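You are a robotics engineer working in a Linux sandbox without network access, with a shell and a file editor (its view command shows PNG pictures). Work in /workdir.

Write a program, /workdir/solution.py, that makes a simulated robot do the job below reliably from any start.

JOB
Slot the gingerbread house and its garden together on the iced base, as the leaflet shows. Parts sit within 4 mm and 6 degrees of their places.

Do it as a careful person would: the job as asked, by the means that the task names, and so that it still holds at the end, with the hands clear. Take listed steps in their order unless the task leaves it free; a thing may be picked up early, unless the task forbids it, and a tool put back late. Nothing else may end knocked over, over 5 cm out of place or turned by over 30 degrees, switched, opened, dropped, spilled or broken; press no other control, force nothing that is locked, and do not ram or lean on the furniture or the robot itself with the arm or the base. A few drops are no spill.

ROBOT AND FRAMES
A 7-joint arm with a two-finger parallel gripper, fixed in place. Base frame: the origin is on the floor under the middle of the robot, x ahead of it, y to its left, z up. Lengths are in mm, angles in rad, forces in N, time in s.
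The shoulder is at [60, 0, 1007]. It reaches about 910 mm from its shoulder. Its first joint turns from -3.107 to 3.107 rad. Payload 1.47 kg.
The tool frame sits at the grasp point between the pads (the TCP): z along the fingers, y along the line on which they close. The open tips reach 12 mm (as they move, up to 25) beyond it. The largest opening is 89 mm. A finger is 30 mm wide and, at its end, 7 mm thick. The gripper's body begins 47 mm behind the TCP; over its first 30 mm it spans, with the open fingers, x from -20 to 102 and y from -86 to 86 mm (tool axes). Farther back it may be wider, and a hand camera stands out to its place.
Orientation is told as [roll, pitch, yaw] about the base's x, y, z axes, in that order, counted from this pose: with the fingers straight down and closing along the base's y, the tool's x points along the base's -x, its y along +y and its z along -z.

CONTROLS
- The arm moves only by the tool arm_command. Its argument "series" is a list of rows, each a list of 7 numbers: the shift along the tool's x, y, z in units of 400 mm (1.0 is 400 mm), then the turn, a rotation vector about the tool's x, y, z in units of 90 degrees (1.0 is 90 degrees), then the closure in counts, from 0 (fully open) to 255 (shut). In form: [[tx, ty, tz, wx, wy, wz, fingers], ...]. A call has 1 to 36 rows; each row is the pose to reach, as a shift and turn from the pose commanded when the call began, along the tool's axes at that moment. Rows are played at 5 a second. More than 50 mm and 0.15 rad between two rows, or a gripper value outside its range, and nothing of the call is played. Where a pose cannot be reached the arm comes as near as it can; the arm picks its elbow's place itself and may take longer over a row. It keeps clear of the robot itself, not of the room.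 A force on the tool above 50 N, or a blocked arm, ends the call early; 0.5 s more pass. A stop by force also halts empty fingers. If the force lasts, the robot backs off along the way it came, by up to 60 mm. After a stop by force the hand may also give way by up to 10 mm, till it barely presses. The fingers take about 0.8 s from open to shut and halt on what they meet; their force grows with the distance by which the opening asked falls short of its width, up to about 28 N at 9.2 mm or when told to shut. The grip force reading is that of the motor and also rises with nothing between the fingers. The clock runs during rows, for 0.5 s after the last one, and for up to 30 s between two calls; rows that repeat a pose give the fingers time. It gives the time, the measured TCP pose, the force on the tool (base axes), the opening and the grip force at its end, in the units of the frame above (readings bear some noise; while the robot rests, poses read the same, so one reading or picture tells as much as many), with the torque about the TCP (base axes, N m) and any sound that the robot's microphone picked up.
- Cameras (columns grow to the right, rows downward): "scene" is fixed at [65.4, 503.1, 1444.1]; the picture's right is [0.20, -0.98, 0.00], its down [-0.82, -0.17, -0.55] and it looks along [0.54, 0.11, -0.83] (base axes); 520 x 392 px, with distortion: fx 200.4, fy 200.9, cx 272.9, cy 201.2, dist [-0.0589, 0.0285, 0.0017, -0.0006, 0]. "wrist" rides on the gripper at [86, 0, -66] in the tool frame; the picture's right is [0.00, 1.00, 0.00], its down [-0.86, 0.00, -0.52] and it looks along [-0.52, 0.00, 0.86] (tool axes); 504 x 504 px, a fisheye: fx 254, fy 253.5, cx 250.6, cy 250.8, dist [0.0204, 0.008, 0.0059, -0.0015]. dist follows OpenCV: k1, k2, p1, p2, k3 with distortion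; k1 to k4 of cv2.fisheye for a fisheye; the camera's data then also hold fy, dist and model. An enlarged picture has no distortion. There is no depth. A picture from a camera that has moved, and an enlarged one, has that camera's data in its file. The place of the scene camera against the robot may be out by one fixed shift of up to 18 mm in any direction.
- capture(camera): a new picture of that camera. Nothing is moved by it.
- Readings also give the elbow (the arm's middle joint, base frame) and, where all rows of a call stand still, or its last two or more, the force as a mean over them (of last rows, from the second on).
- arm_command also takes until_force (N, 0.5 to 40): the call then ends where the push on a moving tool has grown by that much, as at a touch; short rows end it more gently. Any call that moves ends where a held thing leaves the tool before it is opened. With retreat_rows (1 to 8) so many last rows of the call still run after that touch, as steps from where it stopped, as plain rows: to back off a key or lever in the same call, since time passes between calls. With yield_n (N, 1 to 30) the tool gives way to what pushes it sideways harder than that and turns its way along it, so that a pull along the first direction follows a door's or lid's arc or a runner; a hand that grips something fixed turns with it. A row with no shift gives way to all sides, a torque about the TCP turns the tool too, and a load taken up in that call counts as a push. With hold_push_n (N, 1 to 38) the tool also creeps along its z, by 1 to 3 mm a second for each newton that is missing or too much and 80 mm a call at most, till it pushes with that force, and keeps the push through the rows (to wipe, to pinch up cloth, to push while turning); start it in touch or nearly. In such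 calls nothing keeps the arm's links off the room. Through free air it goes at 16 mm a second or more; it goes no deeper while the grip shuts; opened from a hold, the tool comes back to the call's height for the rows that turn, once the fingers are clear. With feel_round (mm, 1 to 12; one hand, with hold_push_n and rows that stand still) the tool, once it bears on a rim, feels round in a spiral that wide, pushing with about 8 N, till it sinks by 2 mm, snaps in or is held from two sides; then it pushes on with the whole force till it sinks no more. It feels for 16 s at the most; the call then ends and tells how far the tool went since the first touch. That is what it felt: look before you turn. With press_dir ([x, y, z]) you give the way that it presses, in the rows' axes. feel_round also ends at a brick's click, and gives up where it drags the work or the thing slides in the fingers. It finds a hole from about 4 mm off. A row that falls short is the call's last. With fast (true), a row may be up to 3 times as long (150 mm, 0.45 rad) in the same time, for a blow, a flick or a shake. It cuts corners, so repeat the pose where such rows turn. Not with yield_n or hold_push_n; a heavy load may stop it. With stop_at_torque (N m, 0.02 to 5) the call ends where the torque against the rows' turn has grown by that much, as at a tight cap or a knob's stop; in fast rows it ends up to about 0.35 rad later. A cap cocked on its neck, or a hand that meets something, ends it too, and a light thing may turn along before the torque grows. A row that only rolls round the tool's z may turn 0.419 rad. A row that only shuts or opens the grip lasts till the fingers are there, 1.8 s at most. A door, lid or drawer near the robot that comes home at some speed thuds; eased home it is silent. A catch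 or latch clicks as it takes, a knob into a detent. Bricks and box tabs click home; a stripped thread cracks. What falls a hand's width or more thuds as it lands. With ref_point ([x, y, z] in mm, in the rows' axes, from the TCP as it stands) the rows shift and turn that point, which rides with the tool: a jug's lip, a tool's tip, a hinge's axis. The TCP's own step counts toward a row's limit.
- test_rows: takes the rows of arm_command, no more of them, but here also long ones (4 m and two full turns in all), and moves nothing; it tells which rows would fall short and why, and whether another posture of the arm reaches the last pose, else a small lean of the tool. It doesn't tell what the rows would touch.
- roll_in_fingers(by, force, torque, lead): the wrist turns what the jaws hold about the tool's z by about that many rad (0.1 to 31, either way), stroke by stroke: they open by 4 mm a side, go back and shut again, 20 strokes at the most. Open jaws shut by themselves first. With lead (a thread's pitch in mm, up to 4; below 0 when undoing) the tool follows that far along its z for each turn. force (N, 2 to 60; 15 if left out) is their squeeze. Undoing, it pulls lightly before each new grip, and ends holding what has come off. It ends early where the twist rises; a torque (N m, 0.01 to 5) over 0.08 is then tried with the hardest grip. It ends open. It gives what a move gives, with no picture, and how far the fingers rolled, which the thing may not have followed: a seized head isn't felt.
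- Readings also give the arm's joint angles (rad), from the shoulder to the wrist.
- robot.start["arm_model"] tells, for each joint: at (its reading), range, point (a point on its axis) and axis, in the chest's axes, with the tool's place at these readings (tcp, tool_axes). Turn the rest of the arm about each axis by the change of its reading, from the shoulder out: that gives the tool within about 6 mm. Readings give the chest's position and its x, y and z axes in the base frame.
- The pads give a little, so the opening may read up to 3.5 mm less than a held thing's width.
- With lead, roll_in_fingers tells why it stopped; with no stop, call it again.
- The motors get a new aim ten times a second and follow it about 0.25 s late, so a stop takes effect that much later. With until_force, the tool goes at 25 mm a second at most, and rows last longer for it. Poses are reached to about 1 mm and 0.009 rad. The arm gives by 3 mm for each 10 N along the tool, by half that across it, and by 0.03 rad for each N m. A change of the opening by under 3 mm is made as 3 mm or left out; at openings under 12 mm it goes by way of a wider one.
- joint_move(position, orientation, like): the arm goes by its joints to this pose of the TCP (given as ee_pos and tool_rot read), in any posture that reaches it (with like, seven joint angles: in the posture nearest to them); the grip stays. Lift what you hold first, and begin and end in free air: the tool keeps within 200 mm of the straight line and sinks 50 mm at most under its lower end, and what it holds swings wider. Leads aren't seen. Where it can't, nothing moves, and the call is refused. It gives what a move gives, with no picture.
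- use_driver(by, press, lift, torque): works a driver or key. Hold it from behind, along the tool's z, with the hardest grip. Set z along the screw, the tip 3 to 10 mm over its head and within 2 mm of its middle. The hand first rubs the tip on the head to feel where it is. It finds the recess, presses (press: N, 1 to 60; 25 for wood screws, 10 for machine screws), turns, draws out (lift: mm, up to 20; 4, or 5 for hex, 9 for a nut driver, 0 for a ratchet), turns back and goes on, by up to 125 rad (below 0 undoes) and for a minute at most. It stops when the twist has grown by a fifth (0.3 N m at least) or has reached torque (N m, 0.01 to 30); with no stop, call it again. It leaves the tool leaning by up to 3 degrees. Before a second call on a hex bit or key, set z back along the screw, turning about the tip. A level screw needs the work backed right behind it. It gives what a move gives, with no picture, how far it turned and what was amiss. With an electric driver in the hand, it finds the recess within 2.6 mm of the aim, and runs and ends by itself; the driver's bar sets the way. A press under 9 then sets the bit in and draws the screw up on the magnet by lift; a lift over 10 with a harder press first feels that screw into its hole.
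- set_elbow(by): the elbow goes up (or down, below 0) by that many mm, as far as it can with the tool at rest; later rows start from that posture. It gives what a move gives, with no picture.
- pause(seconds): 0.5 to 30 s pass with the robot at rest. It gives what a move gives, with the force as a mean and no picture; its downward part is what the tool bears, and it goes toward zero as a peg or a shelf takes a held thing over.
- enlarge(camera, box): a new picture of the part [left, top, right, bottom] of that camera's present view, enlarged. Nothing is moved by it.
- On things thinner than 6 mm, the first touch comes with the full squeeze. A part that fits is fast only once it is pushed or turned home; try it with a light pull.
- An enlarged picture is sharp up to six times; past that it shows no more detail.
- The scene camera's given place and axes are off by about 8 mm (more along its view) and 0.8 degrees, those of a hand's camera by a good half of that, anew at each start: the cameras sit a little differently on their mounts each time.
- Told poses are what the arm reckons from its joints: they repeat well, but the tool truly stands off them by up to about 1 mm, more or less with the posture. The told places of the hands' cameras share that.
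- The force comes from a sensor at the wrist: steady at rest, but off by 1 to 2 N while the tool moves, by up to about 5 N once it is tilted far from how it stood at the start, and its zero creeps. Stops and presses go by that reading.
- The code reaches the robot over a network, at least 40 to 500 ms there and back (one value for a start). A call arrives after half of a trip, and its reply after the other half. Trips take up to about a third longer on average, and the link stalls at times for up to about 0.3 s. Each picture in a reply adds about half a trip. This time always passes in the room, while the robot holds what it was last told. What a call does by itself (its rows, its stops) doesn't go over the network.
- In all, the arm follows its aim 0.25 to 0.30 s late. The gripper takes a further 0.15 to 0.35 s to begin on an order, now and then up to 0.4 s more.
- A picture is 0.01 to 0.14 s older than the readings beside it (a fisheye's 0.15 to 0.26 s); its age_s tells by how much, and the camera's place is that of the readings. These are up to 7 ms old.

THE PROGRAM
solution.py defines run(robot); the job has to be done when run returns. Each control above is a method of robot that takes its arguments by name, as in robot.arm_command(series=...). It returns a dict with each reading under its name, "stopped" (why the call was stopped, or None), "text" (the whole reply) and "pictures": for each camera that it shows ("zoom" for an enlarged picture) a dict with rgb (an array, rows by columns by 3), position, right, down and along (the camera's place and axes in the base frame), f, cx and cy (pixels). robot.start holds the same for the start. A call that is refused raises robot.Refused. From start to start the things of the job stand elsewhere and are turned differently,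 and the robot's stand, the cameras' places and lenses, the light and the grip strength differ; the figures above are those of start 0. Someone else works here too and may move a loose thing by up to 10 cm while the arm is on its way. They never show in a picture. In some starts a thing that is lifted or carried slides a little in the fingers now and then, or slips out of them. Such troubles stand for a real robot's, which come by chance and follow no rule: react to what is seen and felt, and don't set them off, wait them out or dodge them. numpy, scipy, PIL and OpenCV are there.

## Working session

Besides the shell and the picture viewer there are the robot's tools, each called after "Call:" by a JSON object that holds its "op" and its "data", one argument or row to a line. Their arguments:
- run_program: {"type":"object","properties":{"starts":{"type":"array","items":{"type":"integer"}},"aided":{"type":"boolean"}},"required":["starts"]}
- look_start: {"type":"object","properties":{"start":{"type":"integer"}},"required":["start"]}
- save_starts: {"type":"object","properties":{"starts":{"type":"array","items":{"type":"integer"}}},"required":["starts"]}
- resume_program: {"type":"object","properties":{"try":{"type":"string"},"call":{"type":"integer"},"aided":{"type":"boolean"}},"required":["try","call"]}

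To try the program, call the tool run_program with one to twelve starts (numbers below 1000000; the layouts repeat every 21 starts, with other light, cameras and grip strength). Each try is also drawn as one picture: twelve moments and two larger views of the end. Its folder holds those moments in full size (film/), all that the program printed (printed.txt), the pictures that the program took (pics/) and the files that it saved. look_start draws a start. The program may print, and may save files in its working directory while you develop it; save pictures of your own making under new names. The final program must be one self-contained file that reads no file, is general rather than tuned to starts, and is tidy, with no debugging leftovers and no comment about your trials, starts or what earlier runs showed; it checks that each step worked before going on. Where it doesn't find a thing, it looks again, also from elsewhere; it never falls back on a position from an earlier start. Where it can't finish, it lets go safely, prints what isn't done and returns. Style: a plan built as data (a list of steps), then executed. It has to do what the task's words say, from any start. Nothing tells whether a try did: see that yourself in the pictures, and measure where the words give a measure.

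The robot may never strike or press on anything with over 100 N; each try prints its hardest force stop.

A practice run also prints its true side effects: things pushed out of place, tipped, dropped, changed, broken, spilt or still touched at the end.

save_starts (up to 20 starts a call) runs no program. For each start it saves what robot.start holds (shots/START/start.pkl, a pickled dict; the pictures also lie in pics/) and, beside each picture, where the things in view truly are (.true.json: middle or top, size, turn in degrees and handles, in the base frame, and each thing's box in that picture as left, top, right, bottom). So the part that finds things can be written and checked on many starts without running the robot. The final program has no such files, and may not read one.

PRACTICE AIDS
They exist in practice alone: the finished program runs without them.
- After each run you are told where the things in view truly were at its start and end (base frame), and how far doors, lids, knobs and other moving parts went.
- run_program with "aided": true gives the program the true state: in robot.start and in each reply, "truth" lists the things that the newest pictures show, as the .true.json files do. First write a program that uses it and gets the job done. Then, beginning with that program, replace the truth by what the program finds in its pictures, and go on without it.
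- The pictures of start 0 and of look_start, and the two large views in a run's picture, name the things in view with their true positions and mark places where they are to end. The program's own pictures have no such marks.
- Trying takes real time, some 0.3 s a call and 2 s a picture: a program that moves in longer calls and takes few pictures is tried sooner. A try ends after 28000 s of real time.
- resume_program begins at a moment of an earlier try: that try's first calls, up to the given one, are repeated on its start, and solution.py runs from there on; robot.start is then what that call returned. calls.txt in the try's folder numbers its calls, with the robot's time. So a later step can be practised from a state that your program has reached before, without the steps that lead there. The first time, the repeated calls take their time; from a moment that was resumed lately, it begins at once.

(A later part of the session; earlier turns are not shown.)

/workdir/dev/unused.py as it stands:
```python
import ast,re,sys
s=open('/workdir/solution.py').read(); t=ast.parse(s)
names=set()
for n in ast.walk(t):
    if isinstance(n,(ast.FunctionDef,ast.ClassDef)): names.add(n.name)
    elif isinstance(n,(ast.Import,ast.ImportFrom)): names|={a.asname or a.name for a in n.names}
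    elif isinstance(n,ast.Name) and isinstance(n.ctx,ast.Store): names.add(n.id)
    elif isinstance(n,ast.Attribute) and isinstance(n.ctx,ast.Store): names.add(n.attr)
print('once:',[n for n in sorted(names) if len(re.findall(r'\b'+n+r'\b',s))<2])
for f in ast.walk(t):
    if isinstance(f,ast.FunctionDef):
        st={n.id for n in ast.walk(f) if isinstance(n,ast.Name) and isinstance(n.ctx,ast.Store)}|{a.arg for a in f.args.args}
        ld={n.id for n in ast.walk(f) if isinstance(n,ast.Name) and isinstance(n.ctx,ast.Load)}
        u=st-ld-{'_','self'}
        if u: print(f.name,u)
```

```bash
cd /workdir && awk 'length>120' src/*.py | head; ./build.sh && python3 dev/unused.py; wc -l solution.py; cat build.sh; ls
```

```text
once: []
2852 solution.py
#!/bin/bash
# build.sh [extra files appended]
cat /workdir/src/[0-9]*.py "$@" > /workdir/solution.py
__pycache__
build.sh
dev
dev.log
mont.py
pics
runs
shots
solution.py
src
start0
v
```

```bash
cd /workdir && cat src/00_head.py src/60_plan.py src/80_build.py
```

```text
"""Builds the gingerbread house and its garden on the iced base, in the leaflet's order.

Every thing is known by its shape. It is found by its colours, and its pose is then measured by
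fitting its outline to the pictures. Lengths are in mm, angles in rad, poses are 4 x 4 matrices.
"""

from collections import namedtuple
from contextlib import suppress
from functools import lru_cache
from itertools import product

import cv2
import numpy as np
from scipy.ndimage import (gaussian_filter, gaussian_filter1d, grey_opening, maximum_filter, minimum_filter,
                           uniform_filter, uniform_filter1d)
from scipy.optimize import least_squares
from scipy.spatial.transform import Rotation
from scipy.special import expit

X, Y, Z = np.eye(3)
DEG = np.pi / 180


# ---------------------------------------------------------------------------------------------
# Poses
# ---------------------------------------------------------------------------------------------

def unit(v):
    v = np.asarray(v, float)
    return v / (np.linalg.norm(v, axis=-1, keepdims=True) + 1e-12)


def pose(rotation=np.eye(3), position=(0, 0, 0)):
    T = np.eye(4)
    T[:3, :3], T[:3, 3] = rotation, position
    return T


def shift(x=0.0, y=0.0, z=0.0):
    return pose(position=(x, y, z))


def turn(axis, angle):
    return pose(Rotation.from_rotvec(np.multiply(axis, angle)).as_matrix())


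def spot(x, y, z=0.0, yaw=0.0):
    return shift(x, y, z) @ turn(Z, yaw)


def inverse(T):
    return pose(T[:3, :3].T, -T[:3, :3].T @ T[:3, 3])


def twist(step):
    """The pose given by a shift and a rotation vector."""
    return pose(Rotation.from_rotvec(step[3:]).as_matrix(), step[:3])


def between(A, B):
    """The shift and the rotation vector from A to B, in A's axes."""
    T = inverse(A) @ B
    return np.r_[T[:3, 3], Rotation.from_matrix(T[:3, :3]).as_rotvec()]


def apart(A, B):
    """The distance and the angle between two poses."""
    step = between(A, B)
    return np.linalg.norm(step[:3]), np.linalg.norm(step[3:])


def carry(T, points):
    return np.asarray(points, float) @ T[:3, :3].T + T[:3, 3]


def bearing(v):
    return np.arctan2(v[1], v[0])


def wrap(angle):
    return (angle + np.pi) % (2 * np.pi) - np.pi


def ramp(value, low, high):
    return np.clip((value - low) / (high - low), 0, 1)


class Frame:
    """A pose that rides on another one."""

    def __init__(self, local, parent=None):
        self.local, self.parent = local, parent

    @property
    def pose(self):
        return self.local if self.parent is None else self.parent.pose @ self.local

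    @property
    def position(self):
        return self.pose[:3, 3]

    def put(self, T, parent=None):
        self.local, self.parent = (T if parent is None else inverse(parent.pose) @ T), parent

    def rides_on(self, frame):
        return self is frame or (self.parent is not None and self.parent.rides_on(frame))


class Body(Frame):
    """A thing of known shape."""

    def __init__(self, name, shape, local, parent=None):
        super().__init__(local, parent)
        self.name, self.shape = name, shape

    def as_seen(self, points):
        """Where points of the shape are on the thing itself."""
        return points


# ---------------------------------------------------------------------------------------------
# The plan
# ---------------------------------------------------------------------------------------------

# A pinch: the point between the pads, the line on which they close, the width, and what it costs.
# One that skims takes a part that lies flat, with the pads' corners just over the ground.
# A makeshift one holds well enough to shift a part, but not to set it in.
# The pads stay by the spare height over where the part gets wider.
Pinch = namedtuple("Pinch", "point axis width cost skims makeshift spare", defaults=(0, False, False, 0))
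Step = namedtuple("Step", "kind label place entry board stock")

AS_IS = (np.eye(4),)
EITHER_WAY = (np.eye(4), turn(Z, np.pi))
ON_A_FACE = (UPRIGHT, UPRIGHT.T)
ON_AN_END = (turn(Y, np.pi / 2), turn(Y, -np.pi / 2))
ROLLED = tuple(turn(X, 98 * DEG) @ turn(Z, angle * DEG) for angle in range(0, 360, 15))
FIRMLY = 8.0
TOLERANCE = np.array([4, 6 * DEG])


def flips(group, point):
    """The turns of a symmetry group about a point."""
    return np.array([shift(*point) @ pose(R) @ shift(*-point) for R in Rotation.create_group(group).as_matrix()])


def rocked(axis, degrees):
    """A part's move as it tips in its slot."""
    return shift(z=DEPTH / 2) @ turn(axis, degrees * DEG) @ shift(z=-DEPTH / 2)


IN_SLOT_UPSETS = (rocked(X, 11), rocked(X, -11), shift(z=DEPTH), rocked(Y, 7), rocked(Y, -7))
ON_RIDGE_UPSETS = tuple(shift(y=side * y) for y in range(9, 46, 9) for side in (1, -1))


class Kind:
    """What is alike in the parts of one kind.

    rests: how it may be turned where it lies on level ground
    stances: how it may be turned where it is stood in a spare slot, to be gripped anew
    squeeze: how far past its width the fingers are told to close, for gingerbread dents
    window: by how much it may miss its place, along its x and y, and still go in
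    slack, wobble: how far it can shift, and turn about its axes, where it stands in stock
    sway: by how many degrees it may be tilted when it hasn't gone in right
    lean: by how many degrees its own weight tips it to its +x, till the hole stops it
    lookalikes: the moves after which it looks much as before
    upsets: the moves by which a knock may leave it in its place, but not as it should be
    """

    def __init__(self, shape, symmetries, pinches, rests=ON_A_FACE, stances=(), squeeze=4.6, window=(0.8, 0.5),
                 slack=2, wobble=(4, 0.05, 2), sway=4, lean=0, lookalikes=None, upsets=IN_SLOT_UPSETS):
        self.shape, self.symmetries, self.pinches = shape, symmetries, pinches
        self.rests, self.stances, self.squeeze, self.window = rests, stances, squeeze, window
        self.lean, self.settles, self.upsets = lean, rocked(Y, lean), upsets
        self.lookalikes = flips("D2", shape.centre) if lookalikes is None else lookalikes
        self.play, self.misfit = freedom((slack, slack, 0.05), wobble), freedom(2, (sway, sway, 4))


class Place(Frame):
    """Where a part is set, along z. The stance is its pose there.

    entry: how far over the place it first meets what takes it, or 0 where it is just set down
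    """

    def __init__(self, T, board, entry, window=(2, 2), stance=np.eye(4)):
        self.put(T, board)
        self.entry, self.window, self.stance = entry, np.array(window), stance
        self.interlocks = entry > 2 * DEPTH

    def goal(self, offset=(0, 0), level=0.0):
        return self.pose @ shift(*offset, level) @ self.stance


class Part(Body):
    """A part of the kit, with the step that puts it in its place."""

    def __init__(self, step, local, parent=None):
        super().__init__(step.label, step.kind.shape, local, parent)
        self.kind, self.step, self.puts, self.rounds = step.kind, step, 0, 0
        self.vain_grips, self.vain_slides, self.dead_ends = [], [], []

    @property
    def middle(self):
        return carry(self.pose, self.shape.centre)

    def as_seen(self, points):
        """The fingers squash what they hold."""
        if not isinstance(self.parent, Hold):
            return points
        return carry(inverse(self.local), carry(self.local, points) * (1, self.parent.squash, 1))

    def set_at(self, place):
        self.put(place.goal() @ self.kind.settles if place.parent else place.goal(), place.parent)

    def was_stuck_at(self, place):
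        """Tells whether the part has stood so before, with no grip that would take it on."""
        return any(np.all(apart(place.goal() @ T, end) < np.array([15, 15 * DEG]))
                   for T, end in product(self.kind.symmetries, self.dead_ends))

    def home(self, base):
        """Its pose in its place, turned the way that is nearest to how it is."""
        place = base.pose @ self.step.place @ self.kind.settles
        return min((place @ T for T in self.kind.symmetries), key=lambda T: apart(T, self.pose)[1])

    def error(self, base):
        """How far the part is from its place, or turned from it, as a share of the tolerance."""
        middle = shift(*self.shape.centre)
        return np.max(apart(self.home(base) @ middle, self.pose @ middle) / TOLERANCE)

    def level_side(self):
        """The way that is up if the part is all but level, as it may lie on the ground; else None."""
        up = max((self.pose[:3, :3] @ rest[2, :3] for rest in self.kind.rests), key=lambda up: up[2])
        return up if up[2] > np.cos(4 * DEG) else None


class Hold(Frame):
    """Where a part is pinched: y across the pads, and z towards what is up at the part's goal."""

    def __init__(self, arm, part, transfer, origin):
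        up = unit((transfer.place.goal() @ transfer.grip)[2, :3] * (1, 0, 1))
        tip = fingertip(transfer.width)
        pads = np.array(list(product(range(-15, 16), [transfer.width / 2], tip - np.arange(20))))
        gaps = part.shape.distance(carry(transfer.grip, pads), 20)
        super().__init__(pose(np.c_[np.cross(Y, up), Y, up], pads[gaps < gaps.min() + 1].mean(0) * (1, 0, 1)), arm.tool)
        self.squash = 1 - np.clip(transfer.width - arm.opening, 0, 1.2) / transfer.width
        self.first, self.width, self.origin, self.place = self.local, transfer.width, origin, transfer.place
        self.flat = transfer.width < THICK + 3 and abs(transfer.grip[1, 1]) > 0.9
        self.lay_level, self.measured, self.felt = part.level_side() is not None, False, False
        self.skims = self.lay_level and part.kind.rests is ON_A_FACE
        part.local, part.parent = inverse(transfer.grip @ self.local), self

    def play(self, slid):
        """How far the part may be off in the fingers.

        The pads keep a flat one parallel. It may have been taken off centre, and later a touch may turn it.
        """
        if not self.flat:
            return freedom((0.4 if self.skims else 1.5, 0.4, 0.02), 1.5 if self.measured else 0.7)
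        if slid:
            return freedom((2, 0.4, 0.5 if self.felt else 4), (0.15, 2, 0.15))
        along, deep, turned = (0.1, 0.1, 1.5) if self.measured else (1.5, 0.5, 0.2)
        return freedom((along, 0.4, deep), (0.15, turned, 0.15))

    def likeliest(self):
        return self.first @ twist(between(self.first, self.local) * (self.flat, 0, 1, 0, self.flat, 0))

    def let_out(self, depth):
        """Takes in that the part reaches that much farther down than it seemed to."""
        self.local, self.felt = self.first @ shift(z=between(self.first, self.local)[2] - depth), True


def by_faces(shape, width=THICK, pitch=5):
    """Pinches across the faces of a flat part."""
    points = np.array(list(product(np.arange(-60, 61, pitch), [0], np.arange(2, 108, 3))), float)
    return [Pinch(point, Y, width) for point in points[shape.distance(points, 9) < 8]]


def by_edges(width, xs, zs, degrees=0):
    """Pinches across the edges of a flat part, on a line that slopes down to its +x by that angle."""
    return [Pinch(np.array([x, 0.0, z]), turn(Y, degrees * DEG)[:3, 0], width, 3, True) for x, z in product(xs, zs)]


def round_about(height, width, angles=range(0, 180, 15), spare=0):
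    """Pinches across the z axis of a round part."""
    return [Pinch(Z * height, turn(Z, angle * DEG)[:3, 0], width, spare=spare) for angle in angles]


def makeshift(pinches):
    return [pinch._replace(cost=3, makeshift=True) for pinch in pinches]


TREE_TIPS = by_edges(54, [0], [12]) + by_edges(45.4, [0], [31]) + by_edges(34.8, [0], [49])
FENCE_EDGES = by_edges(70, [0], (15, 26)) + by_edges(36.4, (-28, 0, 28), [18.2], 90)
GABLE_TABS = makeshift(by_edges(TAB, [39.1], [83.4], 40) + by_edges(TAB, [-39.1], [83.4], -40))

WALLS = Kind(WALL, EITHER_WAY, by_faces(WALL) + by_edges(62, (-50, -25, 0, 25, 50), [31], 90), stances=ON_AN_END)
DOORS = Kind(DOOR, EITHER_WAY, by_faces(DOOR) + by_edges(30, [0], (15, 25, 31)), stances=AS_IS, squeeze=FIRMLY)
GABLES = Kind(GABLE, EITHER_WAY, by_faces(GABLE) + GABLE_TABS)
SNOWMEN = Kind(SNOWMAN, AS_IS, round_about(38, 23, range(-30, 31, 15), 3) + round_about(16.5, 30)
               + makeshift([Pinch(28.5 * Z, Z, 57)]), AS_IS + ROLLED, squeeze=FIRMLY, window=(0.65, 0.65), wobble=0.3)
ROOFS = Kind(ROOF, EITHER_WAY, round_about(13, 18, [0]) + makeshift(round_about(13, 18, range(15, 180, 15))), AS_IS,
             squeeze=5.3, window=(2, 0.8), wobble=(0.05, 0.05, 4), lookalikes=flips("D2", THICK / 2 * Z))
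CHIMNEYS = Kind(CHIMNEY, EITHER_WAY, round_about(30, 31.2, [0]) + round_about(30, 27.2, [90]),
                AS_IS + ON_A_FACE + ON_AN_END + (turn(X, np.pi),), squeeze=4, window=(2, 2), wobble=(0.05, 0.05, 4),
                sway=0.3, lookalikes=flips("O", CHIMNEY.centre), upsets=ON_RIDGE_UPSETS)
DARK_TREES = Kind(DARK_TREE, EITHER_WAY, by_faces(DARK_TREE) + TREE_TIPS, stances=AS_IS)
LIGHT_TREES = Kind(LIGHT_TREE, EITHER_WAY, by_faces(LIGHT_TREE) + TREE_TIPS, stances=AS_IS)
CANES = Kind(CANE, AS_IS, by_faces(CANE, 8) + by_edges(8, [0], (24, 28, 32, 35, 38)), squeeze=FIRMLY,
             window=(0.45, 0.45), slack=0.5, wobble=(1.5, 0.5, 10), lean=5.5,
             lookalikes=np.concatenate([shift(z=z) @ flips("D12", 26 * Z) for z in (-8, 0, 8)]))
FENCES = Kind(FENCE, EITHER_WAY, by_faces(FENCE) + FENCE_EDGES, stances=ON_AN_END)


def in_slot(x, y, degrees=0):
    return spot(x, y, -DEPTH, degrees * DEG)


def in_stock(x, y):
    return shift(x, y, -STOCK_DEPTH)


def in_hole(x, y):
    return in_stock(x, y) @ turn(Y, 2 * DEG)


def on_slope(side):
    return shift(35.8 * side, 40, 69.8) @ turn(Y, SLOPE * side)


# The leaflet's steps. Places are in the base's frame, the entry is how far over its place a part
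# first meets what takes it, and the stock is where the kit holds the part.
PLAN = [
    Step(WALLS, "left side wall", in_slot(-45, 40, 90), DEPTH, "rack", in_stock(66, -60)),
    Step(WALLS, "right side wall", in_slot(45, 40, 90), DEPTH, "rack", in_stock(-66, -60)),
    Step(DOORS, "door", in_slot(0, -12), DEPTH, "rack", in_stock(0, -235)),
    Step(GABLES, "back gable", in_slot(0, 80), 62, "rack", in_stock(66, 0)),
    Step(GABLES, "front gable", in_slot(0, 0), 62, "rack", in_stock(-66, 0)),
    Step(SNOWMEN, "snowman", in_slot(-112, 70), DEPTH, None, None),
    Step(ROOFS, "left roof panel", on_slope(-1), 11, "tray", shift(-64)),
    Step(ROOFS, "right roof panel", on_slope(1), 11, "tray", shift(64)),
    Step(CHIMNEYS, "chimney", shift(0, 40, 96.9), 0, "tray", shift(0, -177)),
    Step(DARK_TREES, "left dark tree half", in_slot(-102, -35), DEPTH, "rack", in_stock(-34, -120)),
    Step(DARK_TREES, "right dark tree half", in_slot(102, -35), DEPTH, "rack", in_stock(-100, -120)),
    Step(LIGHT_TREES, "left light tree half", in_slot(-102, -35, 90), 66, "rack", in_stock(34, -120)),
    Step(LIGHT_TREES, "right light tree half", in_slot(102, -35, 90), 66, "rack", in_stock(100, -120)),
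< truncated lines 345-357 >
...NCES]
PROPS = [propped(x, degrees * DEG) for degrees in (55, 45, 65, 38) for x in (45, -45)]


# ---------------------------------------------------------------------------------------------
# Doing the steps
# ---------------------------------------------------------------------------------------------

class Builder:
    """Carries out the plan.

    The arm goes on for about the overrun before a drop is felt.
    """

    ROUNDS, OVERRUN = 16, 70.0

    def __init__(self, robot):
        self.arm = Arm(robot)
        self.kinematics = self.arm.kinematics
        self.mover = Mover(self.arm, [])
        self.scene = Scene(Eyes(robot, self.arm), self.mover)
        self.planner, self.base = Planner(self.scene), self.scene.base

    def prepare(self):
        self.arm.fingers(gap_for(THICK))
        views = self.scene.survey()
        for part in self.scene.parts:
            if part.step.board is None:
                self.scene.find(part, views)
        with suppress(Trouble):
            self.draw_rack_near()

    def draw_rack_near(self):
        """Pulls the rack round a little by one of its parts, if its far parts are hard to reach."""
        rack, kinematics = self.scene.boards["rack"], self.kinematics
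        load = self.scene.load(rack)
        others = [body for body in self.scene.bodies if body not in load and body is not self.scene.table]
        far = [part for part in load[1:] if part.kind in (WALLS, GABLES)]
        middle = shift(*RACK.centre)

        def moved(x, y, degrees):
            return rack.pose @ middle @ spot(x, y, 0, degrees * DEG) @ inverse(middle)

        def effort(x, y, degrees):
            total = 3 * any((x, y, degrees)) + np.hypot(x, y) / 30 + abs(degrees) / 15
            for part in far:
                grips, widths, costs, _ = grips_of(part.kind)
                usual = (grips[:, 2, 2] < -0.7) & (widths == THICK)
                poses = moved(x, y, degrees) @ part.local @ grips[usual]
                total += np.min(costs[usual] + 2 * leaning(poses) + 2 * kinematics.strain(shift(z=25) @ poses))
            return total

        shifts = [(0, 0)] + [tuple(point) for radius in (20, 38) for point in circle(radius, 0, 0, 7, np.pi, 2 * np.pi)]
        moves = sorted(((*point, degrees) for point in shifts for degrees in range(-21, 22, 7)),
                       key=lambda move: effort(*move))
        for move in moves[:moves.index((0, 0, 0))]:
            way = steps_through([rack.pose, moved(*move)], 8, 0.05)
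            if clearance(RACK, way, others, 7).min() >= min(6, clearance(RACK, rack.pose, others, 7)[0] - 1):
                return self.drag(rack, way[-1])

    def drag(self, board, goal):
        """Slides a board over the table by a part that stands in it."""
        for handle in [part for part in self.scene.load(board)[1:] if part.kind is FENCES]:
            transfer = self.planner.best(handle, [Place(handle.pose, board, 0)])
            if transfer:
                grip = self.grasp(handle, transfer).grip
                way = steps_through([board.pose, goal], 2, 0.01)
                self.arm.follow([T @ handle.local @ grip for T in way], step=3, swing=0.02, until_force=25)
                board.local = self.arm.pose @ inverse(handle.local @ grip)
                self.let_go(transfer.width)
                return self.scene.find_board(board, self.scene.measure_board)

    def approach(self, part, grip, opening):
        """Looks at the part on the way to it, and brings the fingers to it."""
        arm = self.arm
        arm.fingers(opening)
        for back, closely in ((2.5 * STANDOFF, False), (STANDOFF, True)):
            T = part.pose @ grip @ shift(z=-back)
            if self.kinematics.postures(T)[1][0] > 8 or self.mover.room(T)[0] < 3:
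                T = part.pose @ grip @ shift(z=-STANDOFF)
            try:
                self.mover.travel(T)
            except Trouble:
                part.vain_grips.append(part.pose @ grip)
                raise
            if not self.scene.measure(part, closely):
                raise Trouble(f"the {part.name} isn't where it was")
        T, gently = part.pose @ grip, 0 if part.parent else 7
        if arm.follow([T @ shift(z=4 - STANDOFF), T @ shift(z=-gently)], step=4.5, until_force=4.5) and gently:
            arm.follow([T], step=1.2, until_force=3)
        if apart(arm.pose, T)[0] > (4 if gently else 2.5):
            part.vain_grips.append(T)
            self.back_off()
            raise Trouble(f"the fingers met something at the {part.name}")

    def slide(self, part, slide):
        """Pushes a part over the ground, or draws it along under the fingertips, and finds it again."""
        arm = self.arm
        self.approach(part, slide.grip, slide.opening)
        before, start, end = part.middle, arm.pose, shift(*slide.move) @ arm.aim
        if slide.presses:
            way = steps_through([arm.aim, end], 2.5, 0.03)
            for rows in [[arm.aim] * 8] + [way[k:k + 14] for k in range(0, len(way), 14)]:
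                height = shift(z=arm.aim[2, 3] - rows[0][2, 3])
                went = arm.send([height @ T for T in rows], hold_push_n=5, press_dir=(-Z @ arm.aim[:3, :3]).tolist())
                if not went or arm.pose[2, 3] < start[2, 3] - 4:
                    break
        else:
            arm.follow([end], step=3, until_force=4)
        part.put(shift(*(arm.pose - start)[:2, 3]) @ part.pose)
        arm.follow([shift(*unit(slide.move) * (0 if slide.presses else -4)) @ arm.aim])
        self.back_off()
        self.search(part)
        part.vain_slides = part.vain_slides + [slide] if np.linalg.norm(part.middle - before) < 7 else []

    def grasp(self, part, transfer):
        """Closes the fingers on the part. Returns the transfer as gripped."""
        arm = self.arm
        self.approach(part, transfer.grip, gap_for(transfer.width))
        lean = np.arctan2(*part.pose[2, 1:3])
        if part.parent and transfer.width < 10 and part.pose[2, 2] > 0.9 and DEG < abs(lean) < 12 * DEG:
            part.local = part.local @ shift(z=5) @ turn(X, -lean) @ shift(z=-5)
            arm.follow([part.pose @ transfer.grip], step=3, swing=0.04, until_force=4.5)
        off = between(part.pose @ transfer.grip, arm.pose) * (1, 0, 1, 0, 1, 0)
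        arm.pinch(transfer.width, part.kind.squeeze + 4 * ramp(transfer.width, 20, 60))
        if not arm.holds(transfer.width):
            part.vain_grips.append(arm.pose)
            self.let_go(transfer.width)
            raise Trouble(f"the fingers missed the {part.name}")
        return transfer._replace(grip=transfer.grip @ twist(off))

    def back_off(self):
        self.arm.follow([self.arm.aim @ shift(z=-STANDOFF)], step=10)

    def let_go(self, width):
        self.arm.fingers(gap_for(width))
        self.back_off()

    def is_at_home(self, part):
        """Tells whether the part is in its place, however well or badly."""
        return part.parent is self.base and apart(part.home(self.base), part.pose)[0] < 30

    def is_covered(self, part):
        """Tells whether a part of a later step is in place over this one."""
        later = [other for other in self.scene.parts[self.scene.parts.index(part) + 1:] if self.is_at_home(other)]
        lifted = [shift(z=height) @ part.home(self.base) for height in (10, 20)]
        return self.is_at_home(part) and clearance(part.shape, lifted, later, 1).min() < -1

    def mates(self, part):
        """The parts of earlier steps with which this one interlocks."""
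        earlier = self.scene.parts[:self.scene.parts.index(part)] if part.step.entry > 2 * DEPTH else []
        return [other for other in earlier if clearance(part.shape, part.home(self.base), [other], 2)[0] < 2]

    def way_up(self):
        """The move that frees a loose part once it is held: straight up, or aslant from under something."""
        def rubbing(way):
            poses = [shift(*way * distance) @ self.arm.aim for distance in range(4, 37, 4)]
            return ramp(-self.mover.room(poses, 2), -1, 2).sum() - way[2] + self.kinematics.strain(poses[-1]) / 10

        return 30 * min([Z] + [unit((x, y, z)) for z in (6, 2, 0.8, 0.2) for x, y in circle(1, count=8)], key=rubbing)

    def pick(self, part, transfer):
        """Takes the part up."""
        arm = self.arm
        depth = part.step.entry if self.is_at_home(part) else DEPTH if part.parent is self.base else STOCK_DEPTH
        transfer = self.grasp(part, transfer)
        origin = Place(part.pose, part.parent, depth, (2, 0.5))
        Hold(arm, part, transfer, origin)
        if not arm.follow([shift(*((depth + 9) * Z if origin.parent else self.way_up())) @ arm.aim], step=4):
            raise Trouble(f"the {part.name} didn't come up")

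    def sits(self, part):
        """Tells whether the part is in its place. At first it has to be well within the tolerance."""
        there = part in self.scene.bodies and not part.rides_on(self.arm.tool)
        return there and part.error(self.base) < (0.75 if part.puts < 3 else 0.95)

    def put(self, part):
        """Sets the held part where it is to go, lets go and looks at it. One that won't go in may be taken back."""
        hold = part.parent
        while not Insertion(self.scene, part).run():
            if not (hold.lay_level or hold.place.interlocks) or hold.place is hold.origin:
                raise Trouble(f"the {part.name} won't go in")
            hold.place = hold.origin if hold.origin.parent and not hold.lay_level else Place(hold.origin.pose, None, 0)
        if hold.place.parent:
            part.set_at(hold.place)
        else:
            part.put(part.pose)
        part.puts += self.sits(part)
        self.let_go(hold.width)
        if not self.scene.examine(part, from_here=True):
            raise Trouble(f"the {part.name} isn't where it was put")
        if self.is_at_home(part) and not self.sits(part):
            self.scene.examine(part)

    def stands(self, part):
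        """Tells whether the part stands in a board about as it should, wherever that board is now."""
        if part.parent:
            self.scene.find_board(part.parent, self.scene.measure_board)
            self.scene.know(part)
            if self.scene.examine(part):
                return True
        self.scene.forget(part)
        return False

    def recover(self, part):
        """Finds out how things stand after a trouble."""
        arm, scene = self.arm, self.scene
        if part.rides_on(arm.tool):
            hold = part.parent
            if arm.holds(hold.width):
                return scene.find_board(self.base, scene.measure_board)
            part.put(part.pose)
            scene.forget(part)
            self.let_go(hold.width)
            back, on = ((place.goal() - part.pose)[:3, 3] * (1, 1, 0) for place in (hold.origin, hold.place))
            way_back = np.linalg.norm(back)
            fell = shift(*unit(back) * min(way_back, self.OVERRUN)) @ part.pose
            for place, close in ((hold.place, np.linalg.norm(on) < 15), (hold.origin, way_back < 2 * self.OVERRUN)):
                part.put(place.goal(), place.parent)
                if close and self.stands(part):
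                    return
            part.put(fell)
        elif part in scene.bodies:
            self.stands(part)

    def inspect(self, part):
        """Looks at a part once more. What differs from before has to be seen twice."""
        sat = self.sits(part)
        if not self.is_covered(part) and not (self.scene.examine(part) and self.sits(part) == sat):
            if not self.scene.examine(part):
                self.scene.forget(part)

    def search(self, part):
        """Finds a lost part, and checks the things that it may have struck."""
        if not self.scene.find(part):
            part.rounds += self.ROUNDS // 2
            return
        for board in self.scene.boards.values():
            if clearance(part.shape, part.pose, [board], 120)[0] < 120:
                for other in self.scene.misfits(board):
                    self.inspect(other)

    def advance(self, part):
        """Does the next thing that brings the part nearer to its place."""
        try:
            if part not in self.scene.bodies:
                self.search(part)
            elif part.rides_on(self.arm.tool):
                self.put(part)
            elif transfer := self.planner.onward(part) or self.planner.aside(part):
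                self.pick(part, transfer)
                self.put(part)
            elif slide := self.planner.slide(part):
                self.slide(part, slide)
            else:
                raise Trouble(f"no grip suits the {part.name}")
        except Trouble:
            with suppress(Trouble):
                self.recover(part)
        if self.sits(part):
            part.put(part.home(self.base) if part.error(self.base) < 0.5 else part.pose, self.base)
        elif not part.rides_on(self.arm.tool):
            for mate in self.mates(part):
                self.inspect(mate)

    def is_left_so(self, part):
        """Tells whether the part was set in its place and, though it seems a little off, can't be bettered."""
        return part.puts > 0 and self.is_at_home(part) and (part.rounds >= self.ROUNDS or self.is_covered(part))

    def work_off(self):
        """Works on the first step that isn't done, till all are."""
        while undone := [part for part in self.scene.parts if not (self.sits(part) or self.is_left_so(part))]:
            part = max(undone, key=lambda part: part.rides_on(self.arm.tool))
            part.rounds += 1
            if part.rounds > self.ROUNDS:
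                raise Trouble(f"the {part.name} can't be put in its place")
            self.advance(part)

    def build(self):
        self.prepare()
        self.work_off()
        for part in self.scene.parts:
            self.inspect(part)
        self.work_off()

    def withdraw(self):
        """Sets down what the hand may still hold, and takes the hand clear."""
        arm, scene = self.arm, self.scene
        for part in [part for part in scene.parts if part.rides_on(arm.tool)]:
            hold = part.parent
            with suppress(Trouble):
                self.mover.travel(shift(z=hold.origin.entry + 15) @ hold.origin.pose @ inverse(part.pose) @ arm.pose)
            arm.follow([shift(z=scene.table.position[2] - arm.pose[2, 3]) @ arm.aim], step=4, until_force=3)
            part.put(part.pose)
            self.let_go(hold.width)
        with suppress(Trouble):
            self.mover.overview(bearing(self.kinematics.outward(self.base.position)), 0)


def run(robot):
    builder = Builder(robot)
    try:
        builder.build()
    except (Trouble, robot.Refused) as trouble:
        print(f"Stopped: {trouble}.")
    left = [part.name for part in builder.scene.parts if not builder.sits(part)]
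    with suppress(robot.Refused):
        builder.withdraw()
    print(f"Not in place: {', '.join(left)}." if left else "The house and its garden are built.")
```

```bash
cd /workdir && ./build.sh dev/hooks.py && python3 -c "import ast;ast.parse(open('solution.py').read())" && cat dev/hooks.py && cat dev/check.py
```

```text
# ---- development hooks ----
import pickle, traceback, time as _time
np.set_printoptions(precision=2, suppress=True, linewidth=200)
DEV = dict(n=0, t=0.0, truth={}, log=open('dev.log', 'w'))
def LOG(*a):
    print('%6.1f' % DEV['t'], *a, file=DEV['log'], flush=True)
def dg(s): return np.r_[s[:3], s[3:] / DEG]
def _draw(view, outlines):
    im = np.ascontiguousarray(view.picture['rgb'][..., ::-1]).copy()
    for o in outlines:
        if o.view is not view: continue
        u = view.project(carry(o.body.pose, o.points)); m = o.matched()
        for p, g in zip(u, m):
            cv2.circle(im, tuple(np.clip(np.round(p * 4), -9999, 9999).astype(int).tolist()), 4, (255, 255, 0) if g > .3 else (255, 0, 255), -1, cv2.LINE_AA, 2)
    return cv2.resize(im, (504, 504 * im.shape[0] // im.shape[1]))
_fit = Fit.__init__
def _fit2(self, views, bodies, free, scenery, reach, priors=None):
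    before = {f: f.local for f in free}; t0 = _time.process_time()
    DEV['n'] += 1
    _fit(self, views, bodies, free, scenery, reach, priors)
    ims = [_draw(v, self.outlines) for v in views[:4]]; h = max(i.shape[0] for i in ims)
    cv2.imwrite('fit%03d.jpg' % DEV['n'], np.hstack([np.pad(i, ((0, h - i.shape[0]), (0, 0), (0, 0))) for i in ims]), [1, 88])
    sup = ' '.join('%s %d/%.2f' % (b.name.replace(' ', '_'), *self.support(b)) for b in bodies if self.support(b)[0] > 0 or b in free or b.parent in free and type(b.parent) is Hold)
    LOG('  fit%03d' % DEV['n'], '%.1fs' % (_time.process_time() - t0), sup[:230])
    for f in list(free)[:3]:
        LOG('       ', getattr(f, 'name', type(f).__name__), dg(between(before[f], f.local)), ('IH %s' % dg(between(f.first, f.local))) if type(f) is Hold else '')
Fit.__init__ = _fit2
_vote = vote
def vote(views, pattern, *a, **k):
    s, T = _vote(views, pattern, *a, **k); LOG('  vote', len(views), len(pattern), '%.2f' % s, T[:2, 3], '%.0f' % (bearing(T[:, 0]) / DEG)); return s, T
_take = Arm.take
def _take2(self, reply, aim=None):
    DEV['t'] = reply['t']; DEV['reply'] = reply; _take(self, reply, aim)
    if self.stopped: LOG('  STOP', str(self.stopped)[:70], reply['ft_force'], 'w', self.opening)
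    elif aim is not None and apart(aim, self.pose)[0] > 3: LOG('  SHORT', dg(between(aim, self.pose)), self.joints, reply['text'][-150:].replace('\n', ' '))
Arm.take = _take2
_choose = choose_transfer
def choose_transfer(k, part, *a):
    t0 = _time.process_time(); tr = _choose(k, part, *a)
    LOG('  grip', None if tr is None else (tr.grip[:3, 3].round(), tr.grip[:3, 0].round(1), 'lean %.0f %.0f cost %.1f' % (lean_of(part.pose @ tr.grip) / DEG, lean_of(tr.place.goal() @ tr.grip) / DEG, tr.cost), 'w', tr.width, 'to', carry(inverse(DEV['B'].base.pose), tr.place.position).round()), '%.1fs' % (_time.process_time() - t0)); return tr
def _wrap(cls, name, after=None):
    f = getattr(cls, name)
    def g(self, *a, **k):
        r = f(self, *a, **k); after(self, a, k, r); return r
    setattr(cls, name, g)
def _held(arm):
    B = DEV['B']
    for p in B.scene.parts:
        if p.rides_on(arm.tool):
            return min((dg(between(B.base.pose @ p.step.place @ y, p.pose)) for y in p.kind.symmetries), key=lambda s: abs(s[3:]).max())
_wrap(Arm, 'follow', lambda s, a, k, r: k.get('until_force') and LOG('  guarded', r, _held(s), DEV['reply']['ft_force']))
_wrap(Arm, 'settle', lambda s, a, k, r: LOG('  settle', _held(s)))
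_wrap(Arm, 'fingers', lambda s, a, k, r: s.grip_force > 1 and s.opening > 3 and LOG('  closed', s.opening, 'F', DEV['reply']['grip_force'], 'joints', s.joints))
_wrap(Scene, 'measure_held', lambda s, a, k, r: LOG('  held', _held(s.mover.arm), 'IH', dg(between(a[0].parent.first, a[0].parent.local)).round(1), 'w', s.mover.arm.opening, _truth(a[0])))
_wrap(Scene, 'examine', lambda s, a, k, r: LOG('  examined', r, min((dg(between(s.base.pose @ a[0].step.place @ y, a[0].pose)) for y in a[0].kind.symmetries), key=lambda s: abs(s[3:]).max()).round(1), _truth(a[0])))
_wrap(Scene, 'oddities', lambda s, a, k, r: LOG('  oddities', np.round(r[:6]).tolist()))
_wrap(Scene, 'recognise', lambda s, a, k, r: LOG('  RECOGNISE', r, a[1].round(), a[0].middle.round(1), a[0].pose[2, :3], _truth(a[0])))
_wrap(Builder, 'way_up', lambda s, a, k, r: LOG('  way_up', r))
_wrap(Scene, 'find_nose', lambda s, a, k, r: LOG('  nose', r, a[0].position, a[0].pose[:3, 2], '%.1f' % (bearing(a[0].pose[:, 0]) / DEG)))
_wrap(Builder, 'drag', lambda s, a, k, r: LOG('  dragged, off goal', dg(between(a[1], a[0].pose))))
_wrap(Insertion, 'probe', lambda s, a, k, r: LOG('  PROBE', a[0], 'at', dg(s.error()), 'F', r[0], 'end %.1f' % s.far_end(*r)))
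_route = Mover.route
def _route2(self, goal):
    t0 = _time.process_time(); r = _route(self, goal)
    if len(r) > 1: LOG('  route', (r[0][:3, 3] - self.arm.pose[:3, 3]).round(), (r[-2][:3, 3] - goal[:3, 3]).round(), '%.1fs' % (_time.process_time() - t0))
    return r
Mover.route = _route2
_adv = Builder.advance
def _adv2(self, part):
    if DEV.get('cur') is not part:
        LOG('MOVE', part.name); DEV['cur'] = part
    if not part.rides_on(self.arm.tool): _dump(self)
    _adv(self, part)
    if self.sits(part): LOG('DONE', part.name, min((dg(between(self.base.pose @ part.step.place @ y, part.pose)) for y in part.kind.symmetries), key=lambda s: abs(s[3:]).max()), 'rounds', part.rounds)
Builder.advance = _adv2
_wrap(Insertion, 'sound', lambda s, a, k, r: LOG('  SOUNDED', r, 'IH', dg(between(s.hold.first, s.hold.local)).round(1)))
_wrap(Insertion, 'feel_down', lambda s, a, k, r: a[2][1] == 5 and LOG('  felt', r, '%.1f' % s.level()))
_wrap(Mover, 'untangle', lambda s, a, k, r: LOG('  UNTANGLED', s.arm.joints))
_wrap(Scene, 'misfits', lambda s, a, k, r: LOG('  misfits', a[0].name, [p.name for p in r]))
_wrap(Builder, 'inspect', lambda s, a, k, r: LOG('  inspected', a[0].name, s.sits(a[0])))
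_wrap(Planner, 'slide', lambda s, a, k, r: LOG('  SLIDE plan', r and ((r.move @ a[0].pose[:3, :3]).round(), 'presses' if r.presses else 'pushes', 'lean %.0f' % (lean_of(a[0].pose @ r.grip) / DEG))))
_wrap(Builder, 'slide', lambda s, a, k, r: LOG('  SLID', a[0].middle.round(), 'vain', len(a[0].vain_slides)))
_wrap(Arm, 'send', lambda s, a, k, r: k.get('hold_push_n') and LOG('  pushed', r, len(a[0]), s.pose[:3, 3], s.wrench[0]))
_trouble = Trouble.__init__
def _trouble2(self, *a):
    LOG('TROUBLE', *a); _trouble(self, *a)
Trouble.__init__ = _trouble2
_init = Builder.__init__
def _init2(self, robot): DEV['B'] = self; _init(self, robot)
Builder.__init__ = _init2
_run = run
def run(robot):
    try: _run(robot)
    except Exception as e:
        LOG(traceback.format_exc()); print('EXC', repr(e))
_elbow = Arm.raise_elbow
def _elbow2(self):
    q, t = self.joints, DEV['t']; _elbow(self); LOG('  elbow', q, self.joints, '%.1fs' % (DEV['t'] - t))
Arm.raise_elbow = _elbow2
_wrap(Arm, 'jump', lambda s, a, k, r: LOG('  jump', r, s.joints))
def pack(v): return dict(pic=v.picture, cam='wrist' if v.camera is DEV['B'].scene.eyes.cameras['wrist'] else 'scene', carrier=v.carrier.local, hand=v.hand.local, w=round(DEV['B'].arm.opening))
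DEV['looks'] = []
def _look_after(s, a, k, v):
    B = DEV['B']
    DEV['looks'].append(dict(cam=a[0], carrier=v.carrier.local, hand=v.hand.local, w=round(s.arm.opening), t=DEV['t'], fit=DEV['n'] + 1, camlocal=v.camera.local, gains=v.camera.gains,
                             bodies=[(b.name, b.pose, getattr(b.parent, 'name', None if b.parent is None else 'held')) for b in B.scene.bodies]))
    pickle.dump(DEV['looks'], open('looks.pkl', 'wb'))
_wrap(Eyes, 'look', _look_after)

def _truth(p):
    """the true middle in the part's believed frame, and true yaw and tilt"""
    c = carry(p.pose, p.shape.centre); key = p.name.split()[-1]
    ts = [x for x in DEV['truth'] if key in x['name'] and np.linalg.norm(np.array(x['centre']) - c) < 30]
    if not ts: return ''
    x = min(ts, key=lambda x: np.linalg.norm(np.array(x['centre']) - c))
    return 'TRUE %s yaw %.1f tilt %s' % (carry(inverse(p.pose), x['centre']).round(1) - p.shape.centre.round(1), (x['yaw'] - bearing(p.pose[:, 0]) / DEG + 90) % 180 - 90, x['tilt'])
class _Spy:
    def __init__(s, r): s.r = r
    def note(s, x): DEV['truth'] = x.get('truth', []) + [t for t in DEV['truth'] if DEV.get('tt') == DEV['t']]; DEV['tt'] = DEV['t']; return x
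    def capture(s, **k): return s.note(s.r.capture(**k))
    def enlarge(s, **k): return s.note(s.r.enlarge(**k))
_wrap(Eyes, '__init__', lambda s, a, k, r: setattr(s, 'robot', _Spy(s.robot)))
_wrap(Scene, 'measure', lambda s, a, k, r: LOG('  measured', r, _truth(a[0])))

# ---- resuming ----
DEV['calls'] = 0; DEV['states'] = []
class _Robot:
    def __init__(s, r):
        s._r, s.start, s.Refused = r, dict(r.start), r.Refused
        if 'STATE' in globals():
            s.start.update(STATE['start']); DEV['calls'] = STATE['call']
            s.start['pictures'] = {k: s.capture(camera=k)['pictures'][k] for k in ('scene', 'wrist')}
    def __getattr__(s, name):
        f = getattr(s._r, name)
        def g(**k):
            DEV['calls'] += 1; r = f(**k)
            if 'sound' in r['text'].lower() or 'hear' in r['text'].lower(): LOG('  SOUND', [l for l in r['text'].split('\n') if 'sound' in l.lower() or 'hear' in l.lower()])
            return r
        return g
_run2 = run
def run(robot): _run2(_Robot(robot))
def _dump(B):
    s = B.arm.robot.start
    DEV['states'].append(dict(t=DEV['t'], call=DEV['calls'], start={k: s[k] for k in ('arm_model', 'chest axes', 'chest position')},
        cams={k: (c.local, c.gains) for k, c in B.scene.eyes.cameras.items()},
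        bodies=[(b.name, b.pose, getattr(b.parent, 'name', None)) for b in B.scene.bodies]))
    pickle.dump(DEV['states'], open('states.pkl', 'wb'))
def _restore(self):
    sc = self.scene; named = {b.name: b for b in sc.parts + list(sc.boards.values()) + [sc.table, sc.leaflet]}
    for k, (T, g) in STATE['cams'].items(): sc.eyes.cameras[k].local, sc.eyes.cameras[k].gains = T, g
    for n, T, p in STATE['bodies']: named[n].put(T)
    for n, T, p in STATE['bodies']:
        named[n].put(T, named.get(p)); sc.know(named[n])
if 'STATE' in globals(): Builder.prepare = _restore

_wrap(Builder, 'work_off', lambda s, a, k, r: LOG('INSPECT'))
class _TimeUp(BaseException): pass
DEV["limit"] = 3600
_take3 = Arm.take
def _take4(self, reply, aim=None):
    _take3(self, reply, aim)
    if DEV['t'] > DEV['limit'] + (STATE['t'] if 'STATE' in globals() and 't' in STATE else 0): raise _TimeUp()
Arm.take = _take4
_run3 = run
def run(robot):
    try: _run3(robot)
    except _TimeUp: LOG('TIME UP'); print('TIME UP')
_run4 = run
def run(robot):
    import resource
    _run4(robot); LOG('PEAK MB', resource.getrusage(0).ru_maxrss // 1024)
"""paste-free check: reads the 'truly, at the end' line from stdin and prints the errors against the places"""
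import sys,re,numpy as np
G={'side wall':[(-45,40,22,90),(45,40,22,90)],'gable':[(0,0,45,0),(0,80,45,0)],'door':[(0,-12,15,0)],'dark tree half':[(-102,-35,24,0),(102,-35,24,0)],'light tree half':[(-102,-35,29,90),(102,-35,29,90)],'fence':[(-78,-94,9,0),(78,-94,9,0)],'roof panel':[(-43.5,40,79,0),(43.5,40,79,0)],'cane':[(-45.5,-58,23,0),(45.5,-58,23,0)],'snowman':[(-112,70,20,0)],'chimney':[(0,40,116,0)]}
for line in sys.stdin:
    T=[(n.strip(),np.array(eval(p)),float(a)) for n,p,a in re.findall(r'([a-z ]+) middle (\[.*?\]), turned (-?[\d.]+)',line)]
    if not T: continue
    b=[t for t in T if 'base' in t[0]][0]; a=np.radians(b[2]); R=np.array([[np.cos(a),np.sin(a)],[-np.sin(a),np.cos(a)]]); out=[]
    for n,p,t in T:
        for k,g in G.items():
            if n.endswith(k):
                q=np.r_[R@(p-b[1])[:2],p[2]-761]; x=min(g,key=lambda x:np.linalg.norm(q-x[:3])); out.append((np.linalg.norm(q-x[:3]),abs((t-b[2]-x[3]+90)%180-90),k))
    print(len(out),'worst %.1f mm %s'%max(out)[::2],'| %.0f deg %s'%max(o[1:] for o in out))
```

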